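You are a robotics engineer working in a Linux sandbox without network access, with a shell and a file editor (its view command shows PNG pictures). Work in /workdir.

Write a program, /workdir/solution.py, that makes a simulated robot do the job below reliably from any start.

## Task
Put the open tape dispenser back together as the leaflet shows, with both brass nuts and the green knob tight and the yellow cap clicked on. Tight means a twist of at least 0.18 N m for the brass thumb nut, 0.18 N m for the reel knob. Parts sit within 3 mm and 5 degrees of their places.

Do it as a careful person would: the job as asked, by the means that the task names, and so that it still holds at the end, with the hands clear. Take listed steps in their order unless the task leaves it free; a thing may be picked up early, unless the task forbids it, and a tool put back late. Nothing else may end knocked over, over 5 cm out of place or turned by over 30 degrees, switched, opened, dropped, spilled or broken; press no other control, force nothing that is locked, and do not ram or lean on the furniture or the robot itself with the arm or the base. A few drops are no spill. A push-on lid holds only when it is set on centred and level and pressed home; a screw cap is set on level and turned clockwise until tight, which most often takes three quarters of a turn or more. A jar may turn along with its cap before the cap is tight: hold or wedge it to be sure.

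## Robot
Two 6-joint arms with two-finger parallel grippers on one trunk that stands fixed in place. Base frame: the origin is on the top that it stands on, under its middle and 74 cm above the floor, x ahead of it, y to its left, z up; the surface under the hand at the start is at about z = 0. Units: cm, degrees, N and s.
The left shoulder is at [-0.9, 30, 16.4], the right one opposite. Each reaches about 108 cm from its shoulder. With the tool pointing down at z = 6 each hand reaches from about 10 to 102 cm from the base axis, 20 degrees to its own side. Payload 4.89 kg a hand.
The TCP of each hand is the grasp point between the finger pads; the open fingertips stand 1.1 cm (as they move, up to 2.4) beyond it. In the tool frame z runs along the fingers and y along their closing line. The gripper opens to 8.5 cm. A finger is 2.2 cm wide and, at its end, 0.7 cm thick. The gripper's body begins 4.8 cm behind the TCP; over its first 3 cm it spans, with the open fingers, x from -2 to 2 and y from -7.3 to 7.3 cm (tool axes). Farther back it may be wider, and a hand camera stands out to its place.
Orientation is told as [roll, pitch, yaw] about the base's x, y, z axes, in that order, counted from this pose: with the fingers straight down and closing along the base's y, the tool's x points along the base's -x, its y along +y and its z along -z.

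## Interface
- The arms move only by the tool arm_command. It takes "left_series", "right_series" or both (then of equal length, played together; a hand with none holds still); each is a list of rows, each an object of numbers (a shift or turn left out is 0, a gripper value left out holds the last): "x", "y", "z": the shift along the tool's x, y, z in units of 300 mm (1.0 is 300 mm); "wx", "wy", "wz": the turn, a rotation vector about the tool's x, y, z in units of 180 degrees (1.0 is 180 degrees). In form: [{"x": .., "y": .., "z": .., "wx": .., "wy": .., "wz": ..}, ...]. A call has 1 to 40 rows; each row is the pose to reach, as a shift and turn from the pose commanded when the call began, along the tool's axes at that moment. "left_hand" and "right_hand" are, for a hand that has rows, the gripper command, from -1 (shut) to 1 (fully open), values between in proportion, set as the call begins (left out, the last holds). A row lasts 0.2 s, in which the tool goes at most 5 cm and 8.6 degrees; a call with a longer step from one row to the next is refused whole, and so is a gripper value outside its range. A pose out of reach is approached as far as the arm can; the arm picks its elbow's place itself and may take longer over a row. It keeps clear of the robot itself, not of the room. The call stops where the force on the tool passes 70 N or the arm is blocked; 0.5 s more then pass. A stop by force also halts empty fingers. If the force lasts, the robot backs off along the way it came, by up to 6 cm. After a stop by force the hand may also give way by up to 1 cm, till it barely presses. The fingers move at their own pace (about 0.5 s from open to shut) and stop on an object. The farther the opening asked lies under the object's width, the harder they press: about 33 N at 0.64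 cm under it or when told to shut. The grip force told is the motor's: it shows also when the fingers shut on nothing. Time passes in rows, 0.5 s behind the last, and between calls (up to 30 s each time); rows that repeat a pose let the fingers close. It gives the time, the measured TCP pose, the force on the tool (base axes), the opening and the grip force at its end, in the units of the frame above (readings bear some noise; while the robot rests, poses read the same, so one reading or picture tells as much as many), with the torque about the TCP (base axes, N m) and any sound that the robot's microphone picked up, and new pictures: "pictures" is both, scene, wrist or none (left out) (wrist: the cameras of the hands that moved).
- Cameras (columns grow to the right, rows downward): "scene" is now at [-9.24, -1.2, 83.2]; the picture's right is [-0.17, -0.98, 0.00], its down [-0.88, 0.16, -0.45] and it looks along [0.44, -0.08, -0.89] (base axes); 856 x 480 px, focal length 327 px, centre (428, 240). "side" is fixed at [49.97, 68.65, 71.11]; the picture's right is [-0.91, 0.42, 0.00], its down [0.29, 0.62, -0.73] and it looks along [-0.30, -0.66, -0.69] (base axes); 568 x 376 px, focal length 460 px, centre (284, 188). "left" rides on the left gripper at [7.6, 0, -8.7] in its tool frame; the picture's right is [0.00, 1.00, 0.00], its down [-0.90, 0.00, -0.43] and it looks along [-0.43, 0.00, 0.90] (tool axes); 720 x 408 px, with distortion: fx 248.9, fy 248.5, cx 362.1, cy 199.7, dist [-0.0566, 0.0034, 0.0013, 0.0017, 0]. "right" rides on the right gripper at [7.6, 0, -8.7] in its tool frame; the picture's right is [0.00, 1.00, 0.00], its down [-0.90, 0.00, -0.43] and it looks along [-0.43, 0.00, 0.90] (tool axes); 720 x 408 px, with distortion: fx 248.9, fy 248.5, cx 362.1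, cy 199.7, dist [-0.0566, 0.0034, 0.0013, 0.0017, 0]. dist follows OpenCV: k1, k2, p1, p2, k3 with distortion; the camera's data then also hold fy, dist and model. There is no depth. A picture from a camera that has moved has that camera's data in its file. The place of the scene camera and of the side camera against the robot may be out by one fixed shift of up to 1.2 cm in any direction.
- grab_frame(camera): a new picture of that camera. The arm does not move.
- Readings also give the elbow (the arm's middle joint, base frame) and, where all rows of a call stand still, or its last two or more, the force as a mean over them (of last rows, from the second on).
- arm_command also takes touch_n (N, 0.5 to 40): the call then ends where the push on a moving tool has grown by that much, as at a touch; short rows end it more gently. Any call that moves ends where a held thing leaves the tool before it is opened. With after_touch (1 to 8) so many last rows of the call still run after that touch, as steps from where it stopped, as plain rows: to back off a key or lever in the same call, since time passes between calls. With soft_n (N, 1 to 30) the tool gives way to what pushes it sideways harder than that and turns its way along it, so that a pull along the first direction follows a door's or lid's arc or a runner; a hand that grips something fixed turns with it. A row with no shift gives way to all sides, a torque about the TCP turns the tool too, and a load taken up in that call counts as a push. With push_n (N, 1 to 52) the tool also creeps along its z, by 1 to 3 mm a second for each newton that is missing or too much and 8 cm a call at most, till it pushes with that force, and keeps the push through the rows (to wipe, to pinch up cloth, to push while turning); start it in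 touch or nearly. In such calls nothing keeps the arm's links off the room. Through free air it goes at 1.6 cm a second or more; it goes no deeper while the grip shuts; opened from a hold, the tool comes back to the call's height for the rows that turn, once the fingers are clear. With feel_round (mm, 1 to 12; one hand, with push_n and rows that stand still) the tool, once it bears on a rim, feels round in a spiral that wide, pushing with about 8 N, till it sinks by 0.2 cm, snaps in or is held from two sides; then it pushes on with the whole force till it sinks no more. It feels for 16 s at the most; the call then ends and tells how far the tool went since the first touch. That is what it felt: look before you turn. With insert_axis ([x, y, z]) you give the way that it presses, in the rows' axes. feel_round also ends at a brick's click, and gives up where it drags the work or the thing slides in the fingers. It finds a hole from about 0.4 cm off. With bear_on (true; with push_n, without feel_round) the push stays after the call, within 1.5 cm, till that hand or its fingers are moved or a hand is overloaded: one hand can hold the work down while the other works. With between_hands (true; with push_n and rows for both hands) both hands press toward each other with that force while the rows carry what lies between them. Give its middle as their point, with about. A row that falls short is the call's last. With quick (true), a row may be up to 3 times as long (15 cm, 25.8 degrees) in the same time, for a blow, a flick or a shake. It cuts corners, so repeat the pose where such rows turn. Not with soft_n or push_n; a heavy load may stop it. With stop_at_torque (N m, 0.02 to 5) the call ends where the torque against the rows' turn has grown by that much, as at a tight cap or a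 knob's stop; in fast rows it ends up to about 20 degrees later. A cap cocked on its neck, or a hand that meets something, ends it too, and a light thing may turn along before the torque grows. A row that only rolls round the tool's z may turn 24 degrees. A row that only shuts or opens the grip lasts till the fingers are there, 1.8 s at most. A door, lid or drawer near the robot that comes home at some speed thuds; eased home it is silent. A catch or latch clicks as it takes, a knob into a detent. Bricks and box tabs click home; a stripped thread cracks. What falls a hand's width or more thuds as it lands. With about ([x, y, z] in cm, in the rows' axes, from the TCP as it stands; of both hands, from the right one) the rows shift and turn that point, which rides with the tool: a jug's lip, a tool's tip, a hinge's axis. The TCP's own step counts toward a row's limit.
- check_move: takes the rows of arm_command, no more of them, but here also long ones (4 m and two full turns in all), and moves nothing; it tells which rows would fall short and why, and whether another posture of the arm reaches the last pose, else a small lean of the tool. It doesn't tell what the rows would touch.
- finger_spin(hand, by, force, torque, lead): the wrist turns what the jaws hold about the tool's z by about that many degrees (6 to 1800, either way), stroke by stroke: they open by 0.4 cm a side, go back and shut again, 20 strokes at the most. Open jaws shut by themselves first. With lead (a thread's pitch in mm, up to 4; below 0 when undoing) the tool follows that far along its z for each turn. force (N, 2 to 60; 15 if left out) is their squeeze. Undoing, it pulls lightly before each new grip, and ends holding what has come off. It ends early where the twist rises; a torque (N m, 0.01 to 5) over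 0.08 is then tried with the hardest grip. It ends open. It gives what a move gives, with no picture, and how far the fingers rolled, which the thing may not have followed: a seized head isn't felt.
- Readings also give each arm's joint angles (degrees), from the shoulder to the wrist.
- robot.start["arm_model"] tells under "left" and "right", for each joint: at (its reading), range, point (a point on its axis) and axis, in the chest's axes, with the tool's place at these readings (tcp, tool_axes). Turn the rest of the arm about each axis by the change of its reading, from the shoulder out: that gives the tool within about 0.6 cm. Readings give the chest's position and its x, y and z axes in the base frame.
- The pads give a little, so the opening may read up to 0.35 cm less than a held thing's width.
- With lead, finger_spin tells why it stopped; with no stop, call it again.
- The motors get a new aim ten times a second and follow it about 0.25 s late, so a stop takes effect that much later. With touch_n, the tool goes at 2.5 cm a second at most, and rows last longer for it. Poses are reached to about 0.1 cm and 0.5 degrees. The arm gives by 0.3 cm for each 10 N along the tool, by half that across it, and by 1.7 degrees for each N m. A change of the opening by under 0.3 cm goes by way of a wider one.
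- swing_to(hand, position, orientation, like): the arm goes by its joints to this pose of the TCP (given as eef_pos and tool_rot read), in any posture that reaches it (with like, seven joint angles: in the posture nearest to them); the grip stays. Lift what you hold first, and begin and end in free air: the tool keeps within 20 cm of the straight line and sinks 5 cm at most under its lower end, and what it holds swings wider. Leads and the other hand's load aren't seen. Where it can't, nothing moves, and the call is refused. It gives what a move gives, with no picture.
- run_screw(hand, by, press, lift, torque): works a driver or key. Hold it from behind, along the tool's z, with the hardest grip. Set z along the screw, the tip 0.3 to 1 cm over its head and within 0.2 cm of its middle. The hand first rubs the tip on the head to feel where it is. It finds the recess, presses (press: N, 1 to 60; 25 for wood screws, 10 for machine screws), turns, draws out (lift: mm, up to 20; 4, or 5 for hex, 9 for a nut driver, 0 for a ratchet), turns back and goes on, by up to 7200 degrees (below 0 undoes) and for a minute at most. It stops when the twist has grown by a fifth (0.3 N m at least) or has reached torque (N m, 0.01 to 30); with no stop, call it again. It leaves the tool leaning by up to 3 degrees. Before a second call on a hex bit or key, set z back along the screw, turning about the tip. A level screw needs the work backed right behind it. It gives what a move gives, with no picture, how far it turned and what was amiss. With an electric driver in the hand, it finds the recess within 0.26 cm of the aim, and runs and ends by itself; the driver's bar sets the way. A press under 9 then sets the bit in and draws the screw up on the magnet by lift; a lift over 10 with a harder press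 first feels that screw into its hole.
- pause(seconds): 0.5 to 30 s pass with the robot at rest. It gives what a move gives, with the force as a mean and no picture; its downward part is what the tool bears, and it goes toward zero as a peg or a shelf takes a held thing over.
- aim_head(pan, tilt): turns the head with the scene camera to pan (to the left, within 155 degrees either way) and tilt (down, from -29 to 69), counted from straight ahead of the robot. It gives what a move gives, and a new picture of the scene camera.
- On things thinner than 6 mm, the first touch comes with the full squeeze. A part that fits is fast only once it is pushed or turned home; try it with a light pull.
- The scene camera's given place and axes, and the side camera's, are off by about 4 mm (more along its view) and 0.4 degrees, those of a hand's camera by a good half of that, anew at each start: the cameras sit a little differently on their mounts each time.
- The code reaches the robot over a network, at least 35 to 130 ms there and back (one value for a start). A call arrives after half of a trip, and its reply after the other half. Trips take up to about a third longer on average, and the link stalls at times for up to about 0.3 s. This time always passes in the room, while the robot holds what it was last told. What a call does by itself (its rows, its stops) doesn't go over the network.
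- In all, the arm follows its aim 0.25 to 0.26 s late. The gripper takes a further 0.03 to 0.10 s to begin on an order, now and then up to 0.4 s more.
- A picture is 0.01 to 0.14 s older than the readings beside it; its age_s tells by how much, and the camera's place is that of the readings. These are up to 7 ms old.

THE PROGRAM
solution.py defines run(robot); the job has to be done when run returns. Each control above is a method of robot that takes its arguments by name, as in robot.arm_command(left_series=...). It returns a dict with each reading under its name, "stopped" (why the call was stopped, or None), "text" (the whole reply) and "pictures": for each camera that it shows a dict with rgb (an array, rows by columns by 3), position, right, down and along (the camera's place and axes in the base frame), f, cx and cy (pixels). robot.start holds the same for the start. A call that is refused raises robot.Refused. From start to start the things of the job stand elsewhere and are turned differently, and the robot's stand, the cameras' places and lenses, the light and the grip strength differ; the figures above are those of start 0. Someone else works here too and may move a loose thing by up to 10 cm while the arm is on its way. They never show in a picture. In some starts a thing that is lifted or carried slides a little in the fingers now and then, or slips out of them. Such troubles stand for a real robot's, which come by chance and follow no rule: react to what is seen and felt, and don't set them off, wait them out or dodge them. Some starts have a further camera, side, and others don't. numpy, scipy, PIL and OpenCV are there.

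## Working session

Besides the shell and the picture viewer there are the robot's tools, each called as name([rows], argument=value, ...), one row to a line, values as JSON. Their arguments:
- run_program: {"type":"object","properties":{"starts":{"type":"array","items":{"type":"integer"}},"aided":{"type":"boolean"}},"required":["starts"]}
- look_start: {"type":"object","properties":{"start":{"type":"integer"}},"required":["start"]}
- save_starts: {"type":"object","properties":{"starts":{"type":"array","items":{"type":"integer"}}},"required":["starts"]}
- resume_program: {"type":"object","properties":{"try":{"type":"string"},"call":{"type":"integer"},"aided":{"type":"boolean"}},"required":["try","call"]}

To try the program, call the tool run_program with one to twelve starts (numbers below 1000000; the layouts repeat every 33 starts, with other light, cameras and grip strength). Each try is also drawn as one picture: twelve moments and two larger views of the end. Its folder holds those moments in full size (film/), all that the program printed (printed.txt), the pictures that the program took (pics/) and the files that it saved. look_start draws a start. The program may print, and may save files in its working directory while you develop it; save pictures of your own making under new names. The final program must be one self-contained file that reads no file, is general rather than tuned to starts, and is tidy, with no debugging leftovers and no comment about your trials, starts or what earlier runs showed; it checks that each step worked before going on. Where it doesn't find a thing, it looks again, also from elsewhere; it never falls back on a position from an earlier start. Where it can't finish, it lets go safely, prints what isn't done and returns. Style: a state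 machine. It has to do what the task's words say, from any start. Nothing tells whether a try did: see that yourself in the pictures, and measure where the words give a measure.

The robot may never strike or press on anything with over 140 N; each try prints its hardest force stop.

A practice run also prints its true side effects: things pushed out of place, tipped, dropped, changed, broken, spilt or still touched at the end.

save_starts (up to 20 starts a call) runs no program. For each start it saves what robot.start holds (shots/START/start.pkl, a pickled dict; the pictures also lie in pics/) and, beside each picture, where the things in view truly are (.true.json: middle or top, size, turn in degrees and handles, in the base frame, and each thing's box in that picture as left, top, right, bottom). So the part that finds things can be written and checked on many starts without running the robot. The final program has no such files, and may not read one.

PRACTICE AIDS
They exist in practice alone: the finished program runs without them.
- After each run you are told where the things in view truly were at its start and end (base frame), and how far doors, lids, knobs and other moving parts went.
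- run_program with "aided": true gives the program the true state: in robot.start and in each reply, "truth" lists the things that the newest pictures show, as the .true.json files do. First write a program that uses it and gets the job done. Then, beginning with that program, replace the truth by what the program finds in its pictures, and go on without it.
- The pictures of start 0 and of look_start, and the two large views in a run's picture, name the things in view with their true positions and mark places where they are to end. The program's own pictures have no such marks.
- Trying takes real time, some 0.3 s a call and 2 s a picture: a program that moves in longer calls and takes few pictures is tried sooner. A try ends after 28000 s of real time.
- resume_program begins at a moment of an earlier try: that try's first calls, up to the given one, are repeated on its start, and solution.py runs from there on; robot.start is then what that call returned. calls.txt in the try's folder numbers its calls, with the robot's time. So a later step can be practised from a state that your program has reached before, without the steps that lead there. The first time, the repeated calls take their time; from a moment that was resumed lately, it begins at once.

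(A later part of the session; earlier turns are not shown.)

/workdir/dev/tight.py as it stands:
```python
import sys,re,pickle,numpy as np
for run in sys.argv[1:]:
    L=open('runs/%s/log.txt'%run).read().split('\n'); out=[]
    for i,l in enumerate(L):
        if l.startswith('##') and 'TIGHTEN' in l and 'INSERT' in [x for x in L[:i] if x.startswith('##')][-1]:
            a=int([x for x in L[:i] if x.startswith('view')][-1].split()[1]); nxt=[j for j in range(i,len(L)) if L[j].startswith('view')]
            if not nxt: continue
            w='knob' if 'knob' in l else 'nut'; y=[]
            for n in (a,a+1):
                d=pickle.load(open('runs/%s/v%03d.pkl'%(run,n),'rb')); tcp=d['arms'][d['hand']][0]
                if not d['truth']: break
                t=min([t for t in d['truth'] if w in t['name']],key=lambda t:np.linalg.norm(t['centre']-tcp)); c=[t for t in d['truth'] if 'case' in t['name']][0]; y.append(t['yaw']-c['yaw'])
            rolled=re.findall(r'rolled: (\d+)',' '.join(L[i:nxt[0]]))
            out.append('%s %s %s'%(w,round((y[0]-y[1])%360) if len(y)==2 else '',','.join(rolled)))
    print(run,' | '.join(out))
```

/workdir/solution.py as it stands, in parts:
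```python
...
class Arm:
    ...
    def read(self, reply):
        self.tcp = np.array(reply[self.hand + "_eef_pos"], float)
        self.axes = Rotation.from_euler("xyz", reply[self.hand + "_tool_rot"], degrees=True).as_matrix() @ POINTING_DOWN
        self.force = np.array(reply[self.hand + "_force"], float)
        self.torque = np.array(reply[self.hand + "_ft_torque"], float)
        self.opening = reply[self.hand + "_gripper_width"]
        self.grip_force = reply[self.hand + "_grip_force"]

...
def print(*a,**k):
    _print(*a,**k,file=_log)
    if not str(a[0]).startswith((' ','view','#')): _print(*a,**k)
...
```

```bash
cd /workdir && cat > dev/names.py <<'EOF'
"""undefined / unused global names and attributes in solution.py"""
import ast, builtins, symtable, sys, re
src = open(sys.argv[1] if len(sys.argv) > 1 else 'solution.py').read()
top = symtable.symtable(src, 'solution.py', 'exec')
defined = {s.get_name() for s in top.get_symbols() if s.is_assigned() or s.is_imported() or s.is_namespace()}
used = set()
def walk(t):
    for s in t.get_symbols():
        if s.is_referenced() and (s.is_global() or t is top):
            used.add(s.get_name())
        if t is not top and t.get_type() == 'function' and s.is_local() and s.is_assigned() and not s.is_referenced() and not s.is_parameter() and s.get_name() != '_' :
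            if not any(s.get_name() in [x.get_name() for x in c.get_symbols()] for c in t.get_children()):
                print('unused local', t.get_name(), s.get_name())
    for c in t.get_children():
        walk(c)
walk(top)
print('undefined', sorted(used - defined - set(dir(builtins))))
print('unused', sorted(defined - used))
tree = ast.parse(src)
attrs = {n.attr for n in ast.walk(tree) if isinstance(n, ast.Attribute) and isinstance(n.ctx, ast.Load)}
for c in ast.walk(tree):
    if isinstance(c, ast.ClassDef):
        for f in c.body:
            if isinstance(f, ast.FunctionDef) and f.name not in attrs and not f.name.startswith('__') and c.name != 'Job':
                print('unused method', c.name, f.name)
EOF
python dev/names.py; cat src/o_plan.py src/n_motion.py
```

```text
unused local adjust mount
unused local find_flat yaw
unused local stances away
unused local find_parts solid
unused local find_parts yaw
unused local rows tcp
unused local rows axes
unused local follow first
unused local route reach
unused local route upright
unused local survey yaw
unused local survey tilt
unused local look w
undefined []
unused ['T0', '_', 'json', 'run', 'wrap']
unused method View on_plane


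# ---------------------------------------------------------------- choosing grips

YAWS = np.arange(0, 360, 15) * DEG
TILTS = np.array([0, 12, -12, 24, -24, 32, -32, 39, -40, -46, -52]) * DEG
SKEWS = np.array([0, 15, -15, 30, -30]) * DEG
PLAYS = (1.4, 0.8, 0.5)
FINGER_HALF_WIDTH = 1.1
ROLL_WALL = 4.55
LEAST_GAP = 2.5
MOST_ROOM, MOST_HOLD, SIGHT = 4.0, 4.5, 1.5
SPOTS = np.array([(x, y, 0.4) for x in range(16, 48, 2) for y in range(-50, 51, 2) if np.hypot(x - 6, abs(y) - 42) > 30])


@functools.lru_cache(maxsize=None)
def hand_clouds(opening):
    """Points, in tool axes, on the faces of the fingers' ends, and on those of the rest of the hand."""
    clouds = [], []
    for low, high in gripper_boxes(opening):
        is_end = high[2] > fingertip(opening) - 2
        counts = ((high - low) / (0.45 if is_end else 1.3)).astype(int) + 2
        grid = np.stack(np.meshgrid(*map(np.linspace, low, high, counts)), -1)
        clouds[not is_end].append(grid[((grid == low) | (grid == high)).any(-1) & (grid[..., 2] > -14)])
    return np.vstack(clouds[0]), np.vstack(clouds[1])


def room(hand, pose, opening, bodies):
    """How much room a hand has at a pose, up to MOST_ROOM; minus infinity where it does not fit."""
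    ends, rest = (pose[0] + cloud @ pose[1].T for cloud in hand_clouds(round(opening, 1)))
    least = room_distance(ends + 0.45 * UP, bodies, 1).min()
    if least < 0.15 or room_distance(ends, bodies, 0).min() < -0.1:
        return -np.inf
    arm = np.vstack(arm_balls(hand, stance_of(hand, *pose))[1:])[:-len(HAND_BALLS)]
    least = min(least, room_distance(rest, bodies, 2).min() / 1.5, rest[:, 2].min() / 1.5,
                (np.minimum(room_distance(arm[:, :3], bodies), arm[:, 2]) - arm[:, 3]).min() / 2)
    return 5 * min(least, 0.6) + min(least, 1.0) if least > 0.15 else -np.inf


def best_of(options, rate, most):
    """Of (worth, option) pairs, the best sum of worth and merit, with its outcome.

    `rate` gives an option's merit, which never exceeds `most`, and its outcome.
    """
    best = (-np.inf, None)
    for worth, option in sorted(options, key=lambda pair: -pair[0]):
        if worth + most <= best[0]:
            break
        merit, outcome = rate(option)
        if worth + merit > best[0]:
            best = (worth + merit, outcome)
    return best


class Grip:
    """How a hand holds a part: the tool's pose in the part's frame, and the opening that frees it."""

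    def __init__(self, hand, part, pose, opening):
        self.hand, self.kind, self.opening = hand, part.kind, opening
        self.tcp, self.axes = part.local(pose[0]), part.axes.T @ pose[1]

    def pose(self, part):
        """Where the tool is when the part is there."""
        return part.world(self.tcp), part.axes @ self.axes

    def part(self, tcp, axes):
        """Where the part is when the tool is there."""
        return Part(self.kind, tcp + axes @ self.axes.T @ (self.kind.middle - self.tcp), axes @ self.axes.T)

    def hover(self, part):
        """The pose over the grip from which the hand measures the part's place."""
        tcp, axes = self.pose(part)
        return np.array([*tcp[:2], max(part.centre[2] + part.kind.height / 2 + 4.6, 7.9)]), axes

    def resting_tilts(self):
        """The tool's tilt for setting the part down as near upright as can be, and the part's tilt afterwards."""
        kind = self.kind
        up = self.axes[2] if kind.one_way else -self.axes[2] * np.sign(self.axes[2, 2])
        slant = np.arctan2(-up[0], -up[2])
        if not kind.rolls:
            return slant, 0.0
        rights_itself = max(0.8 * (np.arctan2(kind.shape.posts[0, 2], kind.height / 2) - 25 * DEG), 0)
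        ways = [(max(abs(slant) - rights_itself, min(abs(slant), 25 * DEG)), 0.0), (abs(slant) - np.pi / 2, np.pi / 2),
                (abs(slant) - np.pi, np.pi)]
        return next((np.sign(slant) * tilt, rest) for tilt, rest in ways if -53 * DEG < np.sign(slant) * tilt < 41 * DEG)


class Planner:
    """Chooses how to take a part, and how to hold it over its shaft or set it down."""

    def __init__(self, scene):
        self.scene = scene
        self.failures = []      # hands and poses that did not work out

    def ease(self, hand, pose):
        """How easily an arm takes a pose; minus infinity if it cannot."""
        stance = stance_of(hand, *pose)
        if not in_range(stance) or any(hand == that and np.linalg.norm(pose[0] - tcp) < 3 and angle_between(pose[1], axes) < 14 * DEG
                                       for that, (tcp, axes) in self.failures):
            return -np.inf
        clear = min(robot_gap(hand, stance + [0, 0, rise, 0, 0, 0]) for rise in (0, 7, 14))
        return min(clear, 4) - 4 - 0.3 * abs(stance[5]) - 0.02 * stance[1] if clear > LEAST_GAP else -np.inf

    def grip_yaws(self, part, skews=(0.0,)):
        """The tool's yaws at which the pads lie flat on a part, or turn it by these angles as they shut."""
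        if part.tipped or part.kind is BAR:
            return np.add.outer([0, np.pi], skews if part.tipped else 0).ravel() + np.arctan2(*part.lengthwise[1::-1])
        return YAWS + np.arctan2(*self.scene.case.axes[1::-1, 0])

    def grips(self, hand, part, axes, offsets=(0.0,), rises=(0.0,)):
        """The grips with these tool axes, each with how well it holds, up to MOST_HOLD."""
        kind = part.kind
        low, high = kind.band or (0, kind.height)
        line = part.world(np.linspace(low, high, 21)[:, None] * UP) + (kind is ROLL) * ROLL_WALL * axes[:, 1]
        lowest = max(float(self.scene.floor(part.centre)) + 0.15, part.origin[2] + kind.hold if part.upright else
                     max(line[:, 2].mean() - 1.0, part.centre[2] - kind.rise(part.tilt) + 0.15))
        skew = abs(part.lengthwise @ axes[:, 1])
        for offset, rise in itertools.product(offsets, rises):
            middle = line[line[:, 2] >= min(lowest, line[:, 2].max())].mean(0) + offset * axes[:, 0]
            tip = middle + axes[:, 2] * (lowest + rise + FINGER_HALF_WIDTH * abs(axes[2, 0]) - middle[2]) / axes[2, 2]
            across, _, along = ((line - tip) @ axes).T
            contact = (high - low) * np.mean((np.abs(across) < FINGER_HALF_WIDTH) & (along < 0))
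            for play in PLAYS if contact > 0.3 else ():
                yield (2 * min(contact, 1.2) + 1.5 * play - 1.5 * offset ** 2 - 0.3 * rise - 4 * skew,
                       Grip(hand, part, (tip - fingertip(kind.width) * axes[:, 2], axes), kind.width + play + 3.2 * skew))

    def best_grip(self, part, hands, yaws, tilts, offsets=(0.0,), rises=(0.0,)):
        """The merit and the best of these grips that leaves room and sight, and lets the part be set down well."""
        bodies, options = self.scene.bodies(part.centre, 16, part), []
        for hand, yaw, tilt in itertools.product(hands, yaws, tilts):
            axes = tool_axes(yaw, tilt)
            grip = Grip(hand, part, (part.centre - 2 * axes[:, 2], axes), 0)
            end_tilt, rest = grip.resting_tilts()
            sight = in_sight(part.centre + part.kind.rise(part.tilt) * UP, grip.hover(part), [self.scene.case])
            options.append((self.ease(hand, grip.pose(part)) + SIGHT * sight - 4 * rest - abs(tilt) - abs(end_tilt), (hand, axes)))

        def rate(grip):
            pose = grip.pose(part)
            merit = room(grip.hand, pose, grip.opening, bodies)
            return (merit if merit > -np.inf and self.ease(grip.hand, pose) > -np.inf else -np.inf), grip
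        return best_of(options, lambda option: best_of(self.grips(option[0], part, option[1], offsets, rises), rate, MOST_ROOM),
                       MOST_HOLD + MOST_ROOM)

    def straight_grip(self, part, step):
        """The best grip from straight above with which an upright part can go on its shaft, or None."""
        options = [self.best_grip(part, [hand], self.grip_yaws(part), [0.0]) for hand in HANDS if part.upright]
        return best_of(options, lambda grip: (self.seating(grip, step)[0], grip), MOST_ROOM)[1]

    def any_grip(self, part):
        """The best grip, at any tilt, with which a part can be brought to a free spot, standing if possible; or None."""
        return self.best_grip(part, HANDS, self.grip_yaws(part, SKEWS), TILTS, (0, 0.4, -0.4, 0.75, -0.75), (0, 0.3, 0.9))[1]

    def seating(self, grip, step):
        """The merit and the turn against the case with which a held part best goes on its shaft."""
        bodies, options = [self.scene.case, *self.scene.fixtures[1:]], []
        for yaw in (0, np.pi) if step.kind is BAR else YAWS - np.arctan2(grip.axes[1, 0], grip.axes[0, 0]):
            pose = grip.pose(self.scene.seated(step, yaw))
            room_to_spin = -abs(stance_of(grip.hand, *pose)[5] - 30 * DEG) if step.pitch_mm else 0
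            options.append((self.ease(grip.hand, pose) + room_to_spin, (pose, yaw)))
        return best_of(options, lambda option: (room(grip.hand, option[0], grip.opening, bodies), option[1]), MOST_ROOM)

    def resting_place(self, grip, part):
        """The tool's pose for setting a held part down on a free spot of the bench, or None."""
        kind, tilt, options = grip.kind, grip.resting_tilts()[0], []
        bodies = self.scene.bodies(part.centre, np.inf, part)
        worths = np.minimum(room_distance(SPOTS, bodies) - kind.radius, 7) - np.linalg.norm(SPOTS - part.centre, axis=1) / 15
        for index, yaw in itertools.product(np.argsort(-worths)[:40:5], YAWS[::2]):
            axes = tool_axes(yaw, tilt)
            held = grip.part(np.zeros(3), axes)
            tcp = Part.resting(kind, SPOTS[index], 0, 0, held.tilt * kind.rolls).centre - held.centre
            tcp[2] = max(tcp[2], 0.1 - (hand_clouds(kind.width)[0] @ axes[2]).min())
            options.append((worths[index] + self.ease(grip.hand, (tcp, axes)), (tcp, axes)))
        return best_of(options, lambda pose: (room(grip.hand, pose, grip.opening, bodies), pose), MOST_ROOM)[1]


# ---------------------------------------------------------------- finding a way

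SURE_GAP = 2.8
TALLEST_THING, TALLEST_LOOSE_PART = 11.4, 5.5
PARKING = [np.array([azimuth * DEG, 44.0, 42.0, np.pi / 2, 0, 0]) for azimuth in (50, 90, 125, 160)]
PARKED_BALLS = {hand: [np.vstack(arm_balls(hand, stance)) for stance in PARKING[2:]] for hand in HANDS}


class NoWay(Exception):
    """An arm cannot get where it is asked to."""


def robot_gap(hand, stance, other_stance=None):
    """How far an arm stays from itself, the head's pole and the other arm (parked, if no stance is given)."""
    if not in_range(stance):
        return -9.0
    upper, fore, lower = arm_balls(hand, stance)
    moving = np.vstack([upper[5:], fore, lower])
    parked = PARKED_BALLS[other(hand)] if other_stance is None else [np.vstack(arm_balls(other(hand), other_stance))]
    return min(max(gap(moving, balls) for balls in parked), gap(moving, HEAD_POLE),
               gap(lower[3:], np.vstack([upper, fore[:8]])), gap(lower[:3], upper))


def covering_balls(part, tcp, axes):
    """Balls, in tool axes, that cover a held part."""
    points = (part.world(part.shape.points[::4]) - tcp) @ axes
    return np.column_stack([points, np.full(len(points), 0.3)])


class Mover:
    """Moves the arms through free air: over all loose things, and clear of the robot and the fixtures."""

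    def __init__(self, rig, solids):
        self.rig, self.solids = rig, solids
        self.load = {hand: np.zeros((0, 4)) for hand in HANDS}

    def balls(self, hand, stance, opening):
        """Balls that cover the forearm, the hand and its load."""
        tcp, axes = pose_of(hand, stance)
        tips = [[0, side * (opening / 2 + 0.4), z, radius] for side in (1, -1) for z, radius in ((1.2, 1.3), (-2, 2.4))]
        carried = np.vstack([tips, self.load[hand]])
        return np.vstack([*arm_balls(hand, stance)[1:], np.column_stack([tcp + carried[:, :3] @ axes.T, carried[:, 3]])])

    def air_gap(self, hand, stance, opening, level=TALLEST_THING):
        """How far an arm and its load stay from the solids and above a level."""
        balls = self.balls(hand, stance, opening)
        return (np.minimum(room_distance(balls[:, :3], self.solids), balls[:, 2] - level) - balls[:, 3]).min()

    def route(self, hand, goal, opening, other_stance):
        """Stances that lead to the goal, first up, then across and then down; None if there are none."""
        start = self.rig.arms[hand].stance
        robot_need = min(SURE_GAP, robot_gap(hand, start, other_stance), robot_gap(hand, goal, other_stance)) - 0.3
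        lowest = [(self.balls(hand, stance, opening) @ [0, 0, 1, -1]).min() for stance in (start, goal)]
        for height, reach, upright in itertools.product(TALLEST_THING + np.array([1.4, 6, 12, 19]), (0, 42, 54), (False, True)):
            first, last = (stance + [0, 0, max(height - z, 0), 0, 0, 0] for stance, z in zip((start, goal), lowest))
            between = [np.array([stance[0], reach or stance[1], stance[2], *((np.pi / 2, 0) if upright else stance[3:5]), stance[5]])
                       for stance in (first, last)]
            corners = [start, first, *between, last, goal]
            legs = [sweep(a, b, hand) if np.abs(a - b).max() > 1e-6 else [] for a, b in zip(corners, corners[1:])]
            air_need = min(1.2, *(self.air_gap(hand, stance, opening) - 0.1 for stance in (first, last)))
            if (all(self.air_gap(hand, stance, opening) > air_need for stance in sum(legs[1:4], []))
                    and all(robot_gap(hand, stance, other_stance) > robot_need for stance in sum(legs, []))):
                return sum(legs, []) or [goal]
        return None

    def play(self, hand, stances, opening=None, settle=0):
        poses = [pose_of(hand, stance) for stance in stances]
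        reply = self.rig.follow({hand: poses + poses[-1:] * settle}, {hand: opening})
        if not reply["complete"]:
            raise NoWay(reply["stopped"] or "out of reach")

    def travel(self, hand, pose, opening=None, onward=(), settle=2):
        """Takes a hand to a pose, first parking the other arm if it is in the way of that or the onward poses."""
        goals, idle = [stance_of(hand, *each) for each in (pose, *onward)], self.rig.arms[other(hand)]
        width = max(self.rig.arms[hand].opening, opening or 0)
        places = [idle.stance] + PARKING
        gaps = [min(SURE_GAP, *(robot_gap(hand, goal, place) for goal in goals)) for place in places]
        for choice in np.argsort(-np.round(gaps, 1), kind="stable"):
            way = gaps[choice] > 0 and self.route(hand, goals[0], width, places[choice])
            if way and choice > 0:
                retreat = self.route(idle.hand, places[choice], idle.opening, self.rig.arms[hand].stance)
                if not retreat:
                    continue
                self.play(idle.hand, retreat)
            if way:
                return self.play(hand, way, opening, settle)
        raise NoWay("no free way")

    def line(self, hand, pose, opening=None, settle=0, shift=ROW_SHIFT, **options):
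        """Moves a hand along a straight line, without any check."""
        poses = straight(self.rig.arms[hand].aim, pose, shift)
        return self.rig.follow({hand: poses + poses[-1:] * settle}, {hand: opening}, **options)

    def draw_in(self):
        """Brings both hands up and back toward their own shoulders, away from whatever stands ahead."""
        paths = {}
        for hand, arm in self.rig.arms.items():
            goal = arm.stance
            goal[1:3] = min(goal[1], 44), max(goal[2], 42)
            paths[hand] = [pose_of(hand, stance) for stance in sweep(arm.stance, goal, hand)]
        self.rig.follow(paths)

    def peek(self, hand, poses, opening=None):
        """A view from the first of these poses that the hand can reach, or None."""
        for pose in poses:
            stance = stance_of(hand, *pose)
            if robot_gap(hand, stance) > SURE_GAP and self.air_gap(hand, stance, opening or 0, TALLEST_LOOSE_PART) > 1:
                with contextlib.suppress(NoWay):
                    self.travel(hand, pose, opening)
                    return self.rig.look(hand)
        return None


def eye_poses(target, distance, yaw, tilt):
    """Tool poses from which the camera has the target above the fingers: the one asked for, then ever less like it."""
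    changes = itertools.product((0, 7, 14), (0, 20, -20, 40, -40, 70, -70), (0, 25, -25))
    for farther, swing, lean in sorted(changes, key=lambda change: np.abs(change) @ [1 / 4, 1 / 40, 1 / 13]):
        axes = tool_axes(yaw + swing * DEG, tilt + lean * DEG)
        yield target - axes @ (CAMERA_PLACE + (distance + farther) * unit(np.array([-0.24, 0, 1]))), axes


def in_sight(point, pose, bodies):
    """Whether the hand's camera, with the tool at this pose, sees a point past these bodies."""
    eye = pose[0] + pose[1] @ CAMERA_PLACE
    return not any(body.hides(point[None], eye)[0] for body in bodies)
```

run_program(starts=[17,18,19,21,26,30], aided=true)

```text
start 17: the program ran to its end; ended at 1722 s after 630 calls; force stops 0; side effects: none; picture: runs/027_start17/film.png
truly, at the start (base frame, cm): open dispenser case middle [30.0, 14.8, 5.6], turned 177.0 degrees; brass bush middle [27.3, 54.5, 1.3], turned -88.0 degrees; pillar sleeve middle [21.7, 44.6, 0.7], turned 91.0 degrees; brass bush middle [29.1, 59.7, 0.5], turned 82.0 degrees; pillar sleeve middle [30.8, 26.9, 0.7], turned 4.0 degrees; ribbed feed roller middle [16.3, 28.6, 1.5], turned 14.0 degrees; rubber pinch roller middle [27.9, 34.7, 2.3], turned 6.0 degrees; bridge bar middle [40.7, 42.0, 2.3], turned 0.0 degrees; guide spool middle [22.8, 2.1, 2.0], turned 82.0 degrees; reel hub middle [15.0, -22.8, 2.3], turned 16.0 degrees; small tape roll middle [38.2, -17.4, 1.0], turned 180.0 degrees; reel flange middle [53.8, -17.1, 0.8], turned 175.0 degrees; brass thumb nut middle [44.9, 23.4, 0.8], turned -110.0 degrees; brass thumb nut middle [34.0, 43.4, 1.6], turned 44.0 degrees; shaft cap middle [43.6, 3.3, 0.7], turned 152.0 degrees; reel knob middle [38.7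, -4.0, 0.8], turned 98.0 degrees
truly, at the end (base frame, cm): open dispenser case middle [29.5, 15.0, 5.6], turned 175.0 degrees; pillar sleeve middle [37.8, 19.8, 7.0], turned -32.0 degrees; pillar sleeve middle [36.7, 8.7, 7.0], turned -100.0 degrees; ribbed feed roller middle [37.4, 15.5, 7.4], turned 27.0 degrees; rubber pinch roller middle [37.1, 13.1, 7.4], turned 4.0 degrees; bridge bar middle [37.3, 14.3, 9.3], turned 175.0 degrees; guide spool middle [32.6, 19.7, 7.0], turned 125.0 degrees; reel hub middle [24.4, 14.1, 7.3], turned 51.0 degrees; small tape roll middle [24.3, 14.2, 7.3], turned -151.0 degrees; reel flange middle [24.4, 14.2, 9.0], turned 169.0 degrees; brass thumb nut middle [36.8, 8.7, 10.3], turned -140.0 degrees; brass thumb nut middle [37.8, 19.9, 10.3], turned -9.0 degrees; shaft cap middle [32.6, 19.8, 9.7], turned 136.0 degrees; reel knob middle [24.4, 14.1, 10.6], turned 106.0 degrees
The bush left the fingers.
The dispenser is put together.

start 18: the program ran to its end; ended at 1131 s after 373 calls; force stops 0; side effects: none; picture: runs/027_start18/film.png
truly, at the start (base frame, cm): open dispenser case middle [32.8, -1.5, 5.6], turned 82.0 degrees; brass bush middle [15.9, 35.0, 0.5], turned 53.0 degrees; pillar sleeve middle [45.1, 27.6, 2.0], turned 18.0 degrees; brass bush middle [48.4, 23.8, 0.5], turned 35.0 degrees; pillar sleeve middle [28.8, 41.5, 0.7], turned -176.0 degrees; ribbed feed roller middle [18.2, 44.4, 1.5], turned -166.0 degrees; rubber pinch roller middle [35.8, 22.2, 2.3], turned 48.0 degrees; bridge bar middle [40.7, 27.0, 2.3], turned 0.0 degrees; guide spool middle [46.9, 8.6, 2.0], turned 4.0 degrees; reel hub middle [36.2, -19.5, 2.3], turned -89.0 degrees; small tape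 roll middle [40.2, -32.6, 1.0], turned 106.0 degrees; reel flange middle [25.8, -32.4, 0.8], turned 27.0 degrees; brass thumb nut middle [28.5, 25.2, 1.6], turned 169.0 degrees; brass thumb nut middle [13.5, 25.2, 0.8], turned 43.0 degrees; shaft cap middle [13.1, -9.4, 0.7], turned 178.0 degrees; reel knob middle [16.9, -1.3, 0.8], turned 162.0 degrees
truly, at the end (base frame, cm): open dispenser case middle [32.7, -1.4, 5.6], turned 82.0 degrees; brass bush middle [32.8, -9.3, 5.5], turned 107.0 degrees; pillar sleeve middle [26.0, -8.4, 7.0], turned -29.0 degrees; brass bush middle [30.4, -9.0, 5.5], turned 59.0 degrees; pillar sleeve middle [37.1, -9.9, 7.0], turned -160.0 degrees; ribbed feed roller middle [32.8, -9.3, 7.4], turned -107.0 degrees; rubber pinch roller middle [30.4, -9.0, 7.4], turned 34.0 degrees; bridge bar middle [31.5, -9.2, 9.3], turned 82.0 degrees; guide spool middle [37.3, -4.7, 7.0], turned 33.0 degrees; reel hub middle [32.0, 3.7, 7.3], turned -55.0 degrees; small tape roll middle [31.9, 3.6, 7.3], turned 166.0 degrees; reel flange middle [32.0, 3.7, 9.0], turned 58.0 degrees; brass thumb nut middle [37.1, -9.9, 10.3], turned 117.0 degrees; brass thumb nut middle [26.0, -8.4, 10.3], turned -47.0 degrees; shaft cap middle [37.3, -4.7, 9.7], turned 163.0 degrees; reel knob middle [32.0, 3.7, 10.6], turned -168.0 degrees
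The dispenser is put together.

start 19: the program ran to its end; ended at 1446 s after 591 calls; force stops 0; side effects: none; picture: runs/027_start19/film.png
truly, at the start (base frame, cm): open dispenser case middle [23.4, 1.1, 5.6], turned -88.0 degrees; brass bush middle [22.2, 31.2, 1.3], turned -89.0 degrees; pillar sleeve middle [40.8, 24.8, 2.0], turned 132.0 degrees; brass bush middle [38.4, 20.1, 0.5], turned 137.0 degrees; pillar sleeve middle [36.3, 14.0, 2.0], turned -19.0 degrees; ribbed feed roller middle [36.0, 46.9, 1.5], turned -62.0 degrees; rubber pinch roller middle [20.0, 23.6, 2.3], turned -64.0 degrees; bridge bar middle [30.7, 32.0, 2.3], turned 0.0 degrees; guide spool middle [14.2, -15.6, 2.0], turned 103.0 degrees; reel hub middle [24.1, -24.1, 2.3], turned 6.0 degrees; small tape roll middle [26.9, -38.0, 1.0], turned -151.0 degrees; reel flange middle [3.6, -12.3, 0.8], turned -14.0 degrees; brass thumb nut middle [36.1, -3.2, 0.8], turned -118.0 degrees; brass thumb nut middle [38.8, 8.4, 0.8], turned -80.0 degrees; reel knob middle [7.0, 10.9, 0.8], turned -171.0 degrees; dispenser leaflet middle [54.2, 5.0, 13.3], turned -90.0 degrees
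truly, at the end (base frame, cm): open dispenser case middle [22.8, 1.6, 5.6], turned -86.0 degrees; brass bush middle [21.1, 9.3, 5.5], turned -105.0 degrees; pillar sleeve middle [16.7, 9.1, 7.0], turned 104.0 degrees; pillar sleeve middle [27.9, 9.8, 7.0], turned -32.0 degrees; ribbed feed roller middle [21.1, 9.3, 7.4], turned -74.0 degrees; rubber pinch roller middle [23.5, 9.5, 7.4], turned -108.0 degrees; bridge bar middle [22.2, 9.4, 9.3], turned -86.0 degrees; guide spool middle [17.7, 3.9, 7.0], turned 87.0 degrees; reel hub middle [24.6, -3.3, 7.3], turned 11.0 degrees; small tape roll middle [24.7, -3.2, 7.3], turned -118.0 degrees; reel flange middle [24.6, -3.4, 9.0], turned -29.0 degrees; brass thumb nut middle [16.7, 9.0, 10.3], turned -150.0 degrees; brass thumb nut middle [27.9, 9.8, 10.3], turned -79.0 degrees; shaft cap middle [17.7, 3.9, 9.7], turned -38.0 degrees; reel knob middle [24.6, -3.3, 10.6], turned -158.0 degrees; dispenser leaflet middle [54.2, 5.0, 13.3], turned -90.0 degrees
The dispenser is put together.

start 21: the program ran to its end; ended at 1132 s after 389 calls; force stops 0; side effects: none; picture: runs/027_start21/film.png
truly, at the start (base frame, cm): open dispenser case middle [41.1, -2.8, 5.6], turned 178.0 degrees; brass bush middle [28.3, 17.5, 1.3], turned -170.0 degrees; pillar sleeve middle [24.6, 3.9, 2.0], turned -163.0 degrees; brass bush middle [26.6, -8.4, 0.5], turned -10.0 degrees; pillar sleeve middle [38.5, 37.0, 0.7], turned -167.0 degrees; ribbed feed roller middle [33.5, 41.5, 1.5], turned -72.0 degrees; rubber pinch roller middle [49.7, 11.4, 1.5], turned -111.0 degrees; bridge bar middle [40.7, 22.0, 2.3], turned 0.0 degrees; guide spool middle [20.5, -6.1, 2.0], turned 65.0 degrees;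 reel hub middle [28.1, -19.6, 2.3], turned -77.0 degrees; small tape roll middle [40.1, -44.2, 1.0], turned -146.0 degrees; reel flange middle [25.0, -38.6, 0.8], turned -102.0 degrees; brass thumb nut middle [16.5, 8.2, 0.8], turned 84.0 degrees; brass thumb nut middle [43.2, 10.7, 1.6], turned 163.0 degrees; shaft cap middle [45.3, -29.3, 0.7], turned -155.0 degrees; reel knob middle [43.7, -21.2, 0.8], turned 14.0 degrees
truly, at the end (base frame, cm): open dispenser case middle [40.8, -2.8, 5.6], turned 178.0 degrees; pillar sleeve middle [48.4, -8.7, 7.0], turned -155.0 degrees; brass bush middle [48.6, -1.8, 5.5], turned 80.0 degrees; pillar sleeve middle [48.8, 2.5, 7.0], turned 127.0 degrees; ribbed feed roller middle [48.6, -1.8, 7.4], turned 155.0 degrees; rubber pinch roller middle [48.6, -4.3, 7.4], turned -171.0 degrees; bridge bar middle [48.6, -3.1, 9.3], turned -2.0 degrees; guide spool middle [43.6, 2.1, 7.0], turned 20.0 degrees; reel hub middle [35.7, -4.1, 7.3], turned -46.0 degrees; small tape roll middle [35.6, -4.1, 7.3], turned -69.0 degrees; reel flange middle [35.7, -4.1, 9.0], turned -88.0 degrees; brass thumb nut middle [48.4, -8.7, 10.3], turned 86.0 degrees; brass thumb nut middle [48.8, 2.5, 10.3], turned -176.0 degrees; shaft cap middle [43.6, 2.1, 9.8], turned -110.0 degrees; reel knob middle [35.7, -4.1, 10.6], turned -5.0 degrees; roller bin middle [60.8, 51.0, 6.3], turned -88.0 degrees
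The dispenser is put together.

start 26: the program ran to its end; ended at 1578 s after 527 calls; force stops 0; side effects: none; picture: runs/027_start26/film.png
truly, at the start (base frame, cm): open dispenser case middle [32.3, -5.3, 5.6], turned -176.0 degrees; brass bush middle [16.8, 21.7, 0.5], turned -104.0 degrees; pillar sleeve middle [48.4, 0.7, 2.0], turned -94.0 degrees; brass bush middle [39.5, 8.9, 0.8], turned 15.0 degrees; pillar sleeve middle [24.4, 38.0, 2.0], turned -1.0 degrees; ribbed feed roller middle [17.7, 30.6, 1.5], turned 173.0 degrees; rubber pinch roller middle [39.2, 42.9, 1.5], turned -43.0 degrees; bridge bar middle [40.7, 22.0, 2.3], turned 0.0 degrees; guide spool middle [18.1, -9.3, 2.0], turned -96.0 degrees; reel hub middle [24.9, -27.2, 2.3], turned 103.0 degrees; small tape roll middle [56.4, -39.1, 1.0], turned 89.0 degrees; reel flange middle [21.0, -41.4, 0.8], turned 23.0 degrees; brass thumb nut middle [32.5, 11.0, 1.6], turned 144.0 degrees; brass thumb nut middle [38.2, 31.7, 1.6], turned -93.0 degrees; shaft cap middle [35.1, -17.8, 0.7], turned 3.0 degrees; reel knob middle [44.2, -47.0, 0.8], turned 52.0 degrees
truly, at the end (base frame, cm): open dispenser case middle [32.5, -5.5, 5.6], turned -177.0 degrees; brass bush middle [40.3, -6.4, 5.5], turned -73.0 degrees; pillar sleeve middle [40.0, 0.4, 7.0], turned 115.0 degrees; brass bush middle [40.2, -4.0, 5.5], turned -39.0 degrees; pillar sleeve middle [40.5, -10.7, 7.0], turned -18.0 degrees; ribbed feed roller middle [40.2, -3.9, 7.4], turned -172.0 degrees; rubber pinch roller middle [40.3, -6.4, 7.4], turned -134.0 degrees; bridge bar middle [40.3, -5.1, 9.3], turned 3.0 degrees; guide spool middle [18.1, -9.3, 2.0], turned -96.0 degrees; reel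 hub middle [24.9, -27.2, 2.3], turned 103.0 degrees; small tape roll middle [57.5, -46.5, 1.0], turned 95.0 degrees; reel flange middle [21.0, -41.4, 0.8], turned 23.0 degrees; brass thumb nut middle [16.1, 8.1, 0.8], turned 102.0 degrees; brass thumb nut middle [40.5, -10.8, 10.3], turned -133.0 degrees; shaft cap middle [35.1, -17.8, 0.7], turned 3.0 degrees; reel knob middle [44.2, -47.0, 0.8], turned 52.0 degrees
No way in approach: no free way
Giving up: align was tried too often.
Not done: thumb nut on the pinch-side stud; thumb nut on the feed-side stud; guide spool on the guide shaft; cap on the guide shaft; reel hub on the spindle; tape roll on the spindle; reel flange on the spindle; reel knob on the spindle

start 30: the program ran to its end; ended at 1279 s after 411 calls; force stops 0; side effects: none; picture: runs/027_start30/film.png
truly, at the start (base frame, cm): open dispenser case middle [35.9, -3.6, 5.6], turned -85.0 degrees; brass bush middle [22.6, -8.1, 0.5], turned -145.0 degrees; pillar sleeve middle [48.4, 18.2, 2.0], turned 111.0 degrees; brass bush middle [44.4, 17.4, 0.9], turned -52.0 degrees; pillar sleeve middle [48.5, -1.4, 2.0], turned 32.0 degrees; ribbed feed roller middle [11.5, 31.3, 1.5], turned -112.0 degrees; rubber pinch roller middle [13.4, 4.4, 1.5], turned -57.0 degrees; bridge bar middle [40.7, 22.0, 2.3], turned 0.0 degrees; guide spool middle [33.5, -24.6, 2.0], turned -148.0 degrees; reel hub middle [13.3, -6.9, 2.3], turned 26.0 degrees; small tape roll middle [44.6, -45.3, 1.0], turned 158.0 degrees; reel flange middle [17.6, -31.1, 0.8], turned -36.0 degrees; brass thumb nut middle [49.2, 29.1, 0.8], turned -108.0 degrees; brass thumb nut middle [27.5, 38.3, 0.8], turned -23.0 degrees; shaft cap middle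 [50.3, -27.3, 0.7], turned 157.0 degrees; reel knob middle [42.3, -28.1, 0.8], turned -4.0 degrees
truly, at the end (base frame, cm): open dispenser case middle [35.4, -3.9, 5.6], turned -84.0 degrees; brass bush middle [35.8, 4.0, 5.5], turned -173.0 degrees; pillar sleeve middle [40.1, 4.4, 7.0], turned 91.0 degrees; brass bush middle [33.4, 3.7, 5.5], turned 0.0 degrees; pillar sleeve middle [29.0, 3.3, 7.0], turned 3.0 degrees; ribbed feed roller middle [33.4, 3.7, 7.4], turned 50.0 degrees; rubber pinch roller middle [35.8, 4.0, 7.4], turned -10.0 degrees; bridge bar middle [34.6, 3.9, 9.3], turned 96.0 degrees; guide spool middle [30.1, -1.8, 7.0], turned -74.0 degrees; reel hub middle [37.3, -8.8, 7.3], turned 11.0 degrees; small tape roll middle [37.3, -8.7, 7.3], turned -144.0 degrees; reel flange middle [37.4, -8.8, 9.0], turned 8.0 degrees; brass thumb nut middle [40.1, 4.4, 10.3], turned -152.0 degrees; brass thumb nut middle [29.0, 3.3, 10.3], turned -113.0 degrees; shaft cap middle [30.1, -1.8, 9.7], turned -174.0 degrees; reel knob middle [37.3, -8.7, 10.6], turned -34.0 degrees
No way in approach: out of reach
The dispenser is put together.
```

```bash
cd /workdir; python dev/tight.py 027_start17 027_start18 027_start19 027_start21 027_start26 027_start30; cat dev/sum.py | head -40; grep -h "twists" runs/027_start*/log.txt | cut -c1-120; ls runs/027_start26 | head -20
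```

```text
027_start17 nut 22 1080,1080,11 | nut 23 1080,1080,22 | knob 13 1080,1080,1
027_start18 nut 31 1020,1020,148 | nut 27 1070,1070,35 | knob 16 1080,1080,2
027_start19 nut 22 1070,1070,37 | nut 27 1070,1070,31 | knob 22 1080,1080,1
027_start21 nut 30 1070,1070,21 | nut 24 1080,1080,31 | knob 19 1030,1030,86
027_start26 nut 25 1080,1080,11
027_start30 nut 30 1070,1070,21 | nut 32 1030,1020,123 | knob 23 1030,1030,85
import sys,re
# one line per step that was not plain
for run in sys.argv[1:]:
    L=open('runs/%s/log.txt'%run).read().split('\n'); steps=[]; cur=None; last=None
    for l in L:
        if l.startswith('##'):
            w=l.split(); name=' '.join(w[4:]).split(' on ')[0]+('*' if 'feed-side' in l or ('bush' in l and 'feed' in l) else '')
            if name!=last: cur=[name,w[2]]; steps.append(cur); last=name
            cur.append(w[3][:3] if w[3]!='INSPECT' else 'INSP')
        elif l and not l.startswith((' ','#','view')): cur.append('<'+l[:70]+'>')
    plain=('CHO APP GRA ALI INS CHE','CHO APP GRA ALI INS TIG CHE','SUR CHO APP GRA ALI INS CHE','CHO FIN <The dispenser is put together.>')
    print(run,steps[-1][1]+'s','DONE' if 'put together' in ' '.join(L[-5:]) else 'NOT DONE')
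    for s in steps:
        t=' '.join(s[2:])
        if t not in plain: print('    ',s[0],s[1],t.replace('CHO APP GRA ALI INS CHE','..').replace('APP GRA ALI INS CHE','..').replace('APP GRA ALI INS TIG CHE','..')[:330])
# twists [0.   0.19 0.16 0.13 0.17 0.16 0.2 ]
# twists [0.   0.29 0.24]
# twists [0.   0.21 0.2  0.22 0.24]
# twists [0.   0.27 0.21 0.21 0.22 0.21 0.17]
# twists [0.   0.25 0.32]
# twists [0.   0.43]
# twists [0.   0.39]
# twists [0.  0.4]
# twists [0.   0.18 0.18 0.17 0.16 0.16 0.14]
# twists [0.   0.15 0.17 0.21 0.2  0.2  0.24]
# twists [0.   0.28 0.29]
# twists [0.   0.16 0.21 0.2  0.13 0.12 0.19]
# twists [0.   0.17 0.2  0.16 0.22 0.15 0.19]
# twists [0.   0.25 0.18 0.22 0.23]
# twists [0.   0.3  0.41]
# twists [0.   0.3  0.36]
# twists [0.   0.28 0.32]
# twists [0.   0.39]
# twists [0.   0.17 0.18 0.16 0.2  0.21 0.21]
# twists [0.   0.37]
# twists [0.   0.33 0.39]
# twists [0.   0.48]
calls.txt
film
film.png
log.txt
pics
printed.txt
s0000.pkl
s0041.pkl
s0044.pkl
s0048.pkl
s0050.pkl
s0055.pkl
s0056.pkl
s0065.pkl
s0067.pkl
s0071.pkl
s0075.pkl
s0077.pkl
s0082.pkl
s0084.pkl
```

```bash
cd /workdir && grep -n "^##\|^#" runs/027_start26/log.txt | cut -c1-170 | sed -n '1,400p' | tail -120
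```

```text
434:## 288 827 APPROACH thumb nut on the pinch-side stud
437:# approach True [32.45 11.02  1.55] [-0.03  0.02  0.  ] 0.72
438:## 290 836 GRASP thumb nut on the pinch-side stud
445:# grip [0.02 0.01 0.  ] 0.0 0.62
446:## 296 842 ALIGN thumb nut on the pinch-side stud
449:# grip [-0.    0.    0.03] 0.1 0.52
450:# case [-0.02 -0.01  0.  ] 0.01 0.7
451:## 298 846 INSERT thumb nut on the pinch-side stud
453:# engage [ 0.04 -0.04 12.03]
456:# inserted 11.06 10.1
458:## 302 867 SET_DOWN thumb nut on the pinch-side stud
463:## 306 876 INSPECT thumb nut on the pinch-side stud
472:# inspect 4 [16.1   7.96  0.75] 0.0 0.85
473:## 314 897 APPROACH thumb nut on the pinch-side stud
477:# approach True [15.99  7.92  0.75] [-0.11 -0.04  0.  ] 0.75
478:## 317 916 GRASP thumb nut on the pinch-side stud
484:# grip [0.02 0.03 0.  ] 0.3 0.65
485:## 322 922 ALIGN thumb nut on the pinch-side stud
488:# grip [ 0.   -0.    0.18] 0.41 0.5
489:# case [-0.1  -0.05  0.  ] 0.08 0.7
490:## 324 926 INSERT thumb nut on the pinch-side stud
493:# engage [-0.03  0.05 11.97]
496:# inserted 11.04 10.1
498:## 329 948 ALIGN thumb nut on the pinch-side stud
501:# grip [ 0.   -0.   -0.03] 0.3 0.51
502:# case [ 0.01 -0.01  0.  ] 0.01 0.69
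503:## 331 949 INSERT thumb nut on the pinch-side stud
506:# engage [ 0.03  0.03 12.02]
509:# inserted 11.06 10.1
511:## 336 971 SET_DOWN thumb nut on the pinch-side stud
516:## 340 980 INSPECT thumb nut on the pinch-side stud
526:# inspect 4 [16.17  7.98  0.75] 0.0 0.85
527:## 349 1010 APPROACH thumb nut on the pinch-side stud
531:# approach True [15.55  7.9   0.75] [-0.62 -0.08  0.  ] -0.33
532:## 352 1028 SURVEY thumb nut on the pinch-side stud
554:# survey case [32.39 -5.68  0.  ] 0.59
555:## 373 1068 CHOOSE thumb nut on the pinch-side stud
556:## 373 1068 INSPECT thumb nut on the pinch-side stud
565:# inspect 4 [ 8.34 12.75  0.75] 0.0 0.76
566:## 381 1122 APPROACH thumb nut on the pinch-side stud
569:# approach True [ 8.31 12.8   0.75] [-0.03  0.04  0.  ] 0.64
570:## 383 1130 GRASP thumb nut on the pinch-side stud
576:# grip [-0.    0.03  0.  ] 0.0 0.55
577:## 388 1136 ALIGN thumb nut on the pinch-side stud
580:# grip [-0.   -0.    0.05] 0.22 0.56
581:# case [0.07 0.09 0.  ] 0.12 0.69
582:## 390 1140 INSERT thumb nut on the pinch-side stud
584:# engage [-0.01 -0.02 12.  ]
587:# inserted 11.0 10.1
589:## 394 1161 ALIGN thumb nut on the pinch-side stud
592:# grip [-0.   -0.01 -0.04] 0.5 0.49
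593:# case [ 0.03 -0.03  0.  ] 0.02 0.69
594:## 396 1162 INSERT thumb nut on the pinch-side stud
596:# engage [-0.05 -0.   12.  ]
599:# inserted 11.03 10.1
601:## 400 1183 SET_DOWN thumb nut on the pinch-side stud
606:## 404 1192 INSPECT thumb nut on the pinch-side stud
615:# inspect 4 [15.94  7.91  0.75] 0.0 0.84
616:## 412 1213 APPROACH thumb nut on the pinch-side stud
620:# approach True [15.81  7.86  0.75] [-0.12 -0.04  0.  ] 0.74
621:## 415 1232 GRASP thumb nut on the pinch-side stud
626:# grip [-0.03  0.03  0.  ] 0.2 0.67
627:## 419 1237 ALIGN thumb nut on the pinch-side stud
630:# grip [ 0.   -0.01  0.14] 0.32 0.47
631:# case [-0.12 -0.02  0.  ] 0.02 0.71
632:## 421 1241 INSERT thumb nut on the pinch-side stud
634:# engage [-0.01  0.01 11.94]
637:# inserted 10.91 10.1
639:## 425 1262 ALIGN thumb nut on the pinch-side stud
642:# grip [ 0.  -0.  -0.1] 0.14 0.52
643:# case [0.01 0.03 0.  ] 0.05 0.71
644:## 427 1263 INSERT thumb nut on the pinch-side stud
646:# engage [ 0.03  0.   11.99]
649:# inserted 10.96 10.1
651:## 431 1284 SET_DOWN thumb nut on the pinch-side stud
656:## 435 1293 INSPECT thumb nut on the pinch-side stud
666:# inspect 4 [16.17  8.02  0.75] 0.0 0.85
667:## 444 1323 APPROACH thumb nut on the pinch-side stud
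671:# approach True [16.08  7.97  0.75] [-0.09 -0.05  0.  ] 0.77
672:## 447 1340 GRASP thumb nut on the pinch-side stud
678:# grip [ 0.    0.05 -0.  ] 0.2 0.65
679:## 452 1346 ALIGN thumb nut on the pinch-side stud
682:# grip [-0.   -0.   -0.03] 0.3 0.45
683:# case [ 0.04 -0.02  0.  ] 0.05 0.7
684:## 454 1350 INSERT thumb nut on the pinch-side stud
687:# engage [-0.03  0.02 11.99]
690:# inserted 11.01 10.1
692:## 459 1371 ALIGN thumb nut on the pinch-side stud
695:# grip [ 0.   -0.   -0.05] 0.22 0.48
696:# case [ 0.01 -0.01  0.  ] 0.0 0.7
697:## 461 1373 INSERT thumb nut on the pinch-side stud
701:# engage [-0.05  0.03 11.95]
704:# inserted 11.0 10.1
706:## 467 1396 SET_DOWN thumb nut on the pinch-side stud
711:## 471 1405 INSPECT thumb nut on the pinch-side stud
721:# inspect 4 [16.16  8.03  0.75] 0.0 0.84
722:## 480 1435 APPROACH thumb nut on the pinch-side stud
726:# approach True [16.07  7.99  0.75] [-0.1  -0.04  0.  ] 0.75
727:## 483 1453 GRASP thumb nut on the pinch-side stud
733:# grip [-0.03  0.05  0.  ] 0.1 0.67
734:## 488 1458 ALIGN thumb nut on the pinch-side stud
737:# grip [ 0.   -0.    0.05] 0.1 0.5
738:# case [-0.02  0.02  0.  ] 0.03 0.7
739:## 490 1462 INSERT thumb nut on the pinch-side stud
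741:# engage [ 0.02 -0.04 11.97]
744:# inserted 11.0 10.1
746:## 494 1483 ALIGN thumb nut on the pinch-side stud
749:# grip [ 0.   -0.   -0.01] 0.22 0.52
750:# case [-0.   -0.02  0.  ] 0.06 0.7
751:## 496 1484 INSERT thumb nut on the pinch-side stud
754:# engage [ 0.03  0.02 11.99]
757:# inserted 10.97 10.1
759:## 501 1506 SET_DOWN thumb nut on the pinch-side stud
764:## 505 1515 INSPECT thumb nut on the pinch-side stud
774:# inspect 4 [16.05  7.89  0.75] 0.0 0.84
775:## 514 1545 APPROACH thumb nut on the pinch-side stud
779:# approach True [15.94  7.86  0.75] [-0.11 -0.03  0.  ] 0.76
780:## 517 1562 GRASP thumb nut on the pinch-side stud
786:# grip [ 0.    0.05 -0.  ] 0.2 0.66
788:## 522 1567 FINISH thumb nut on the pinch-side stud
```

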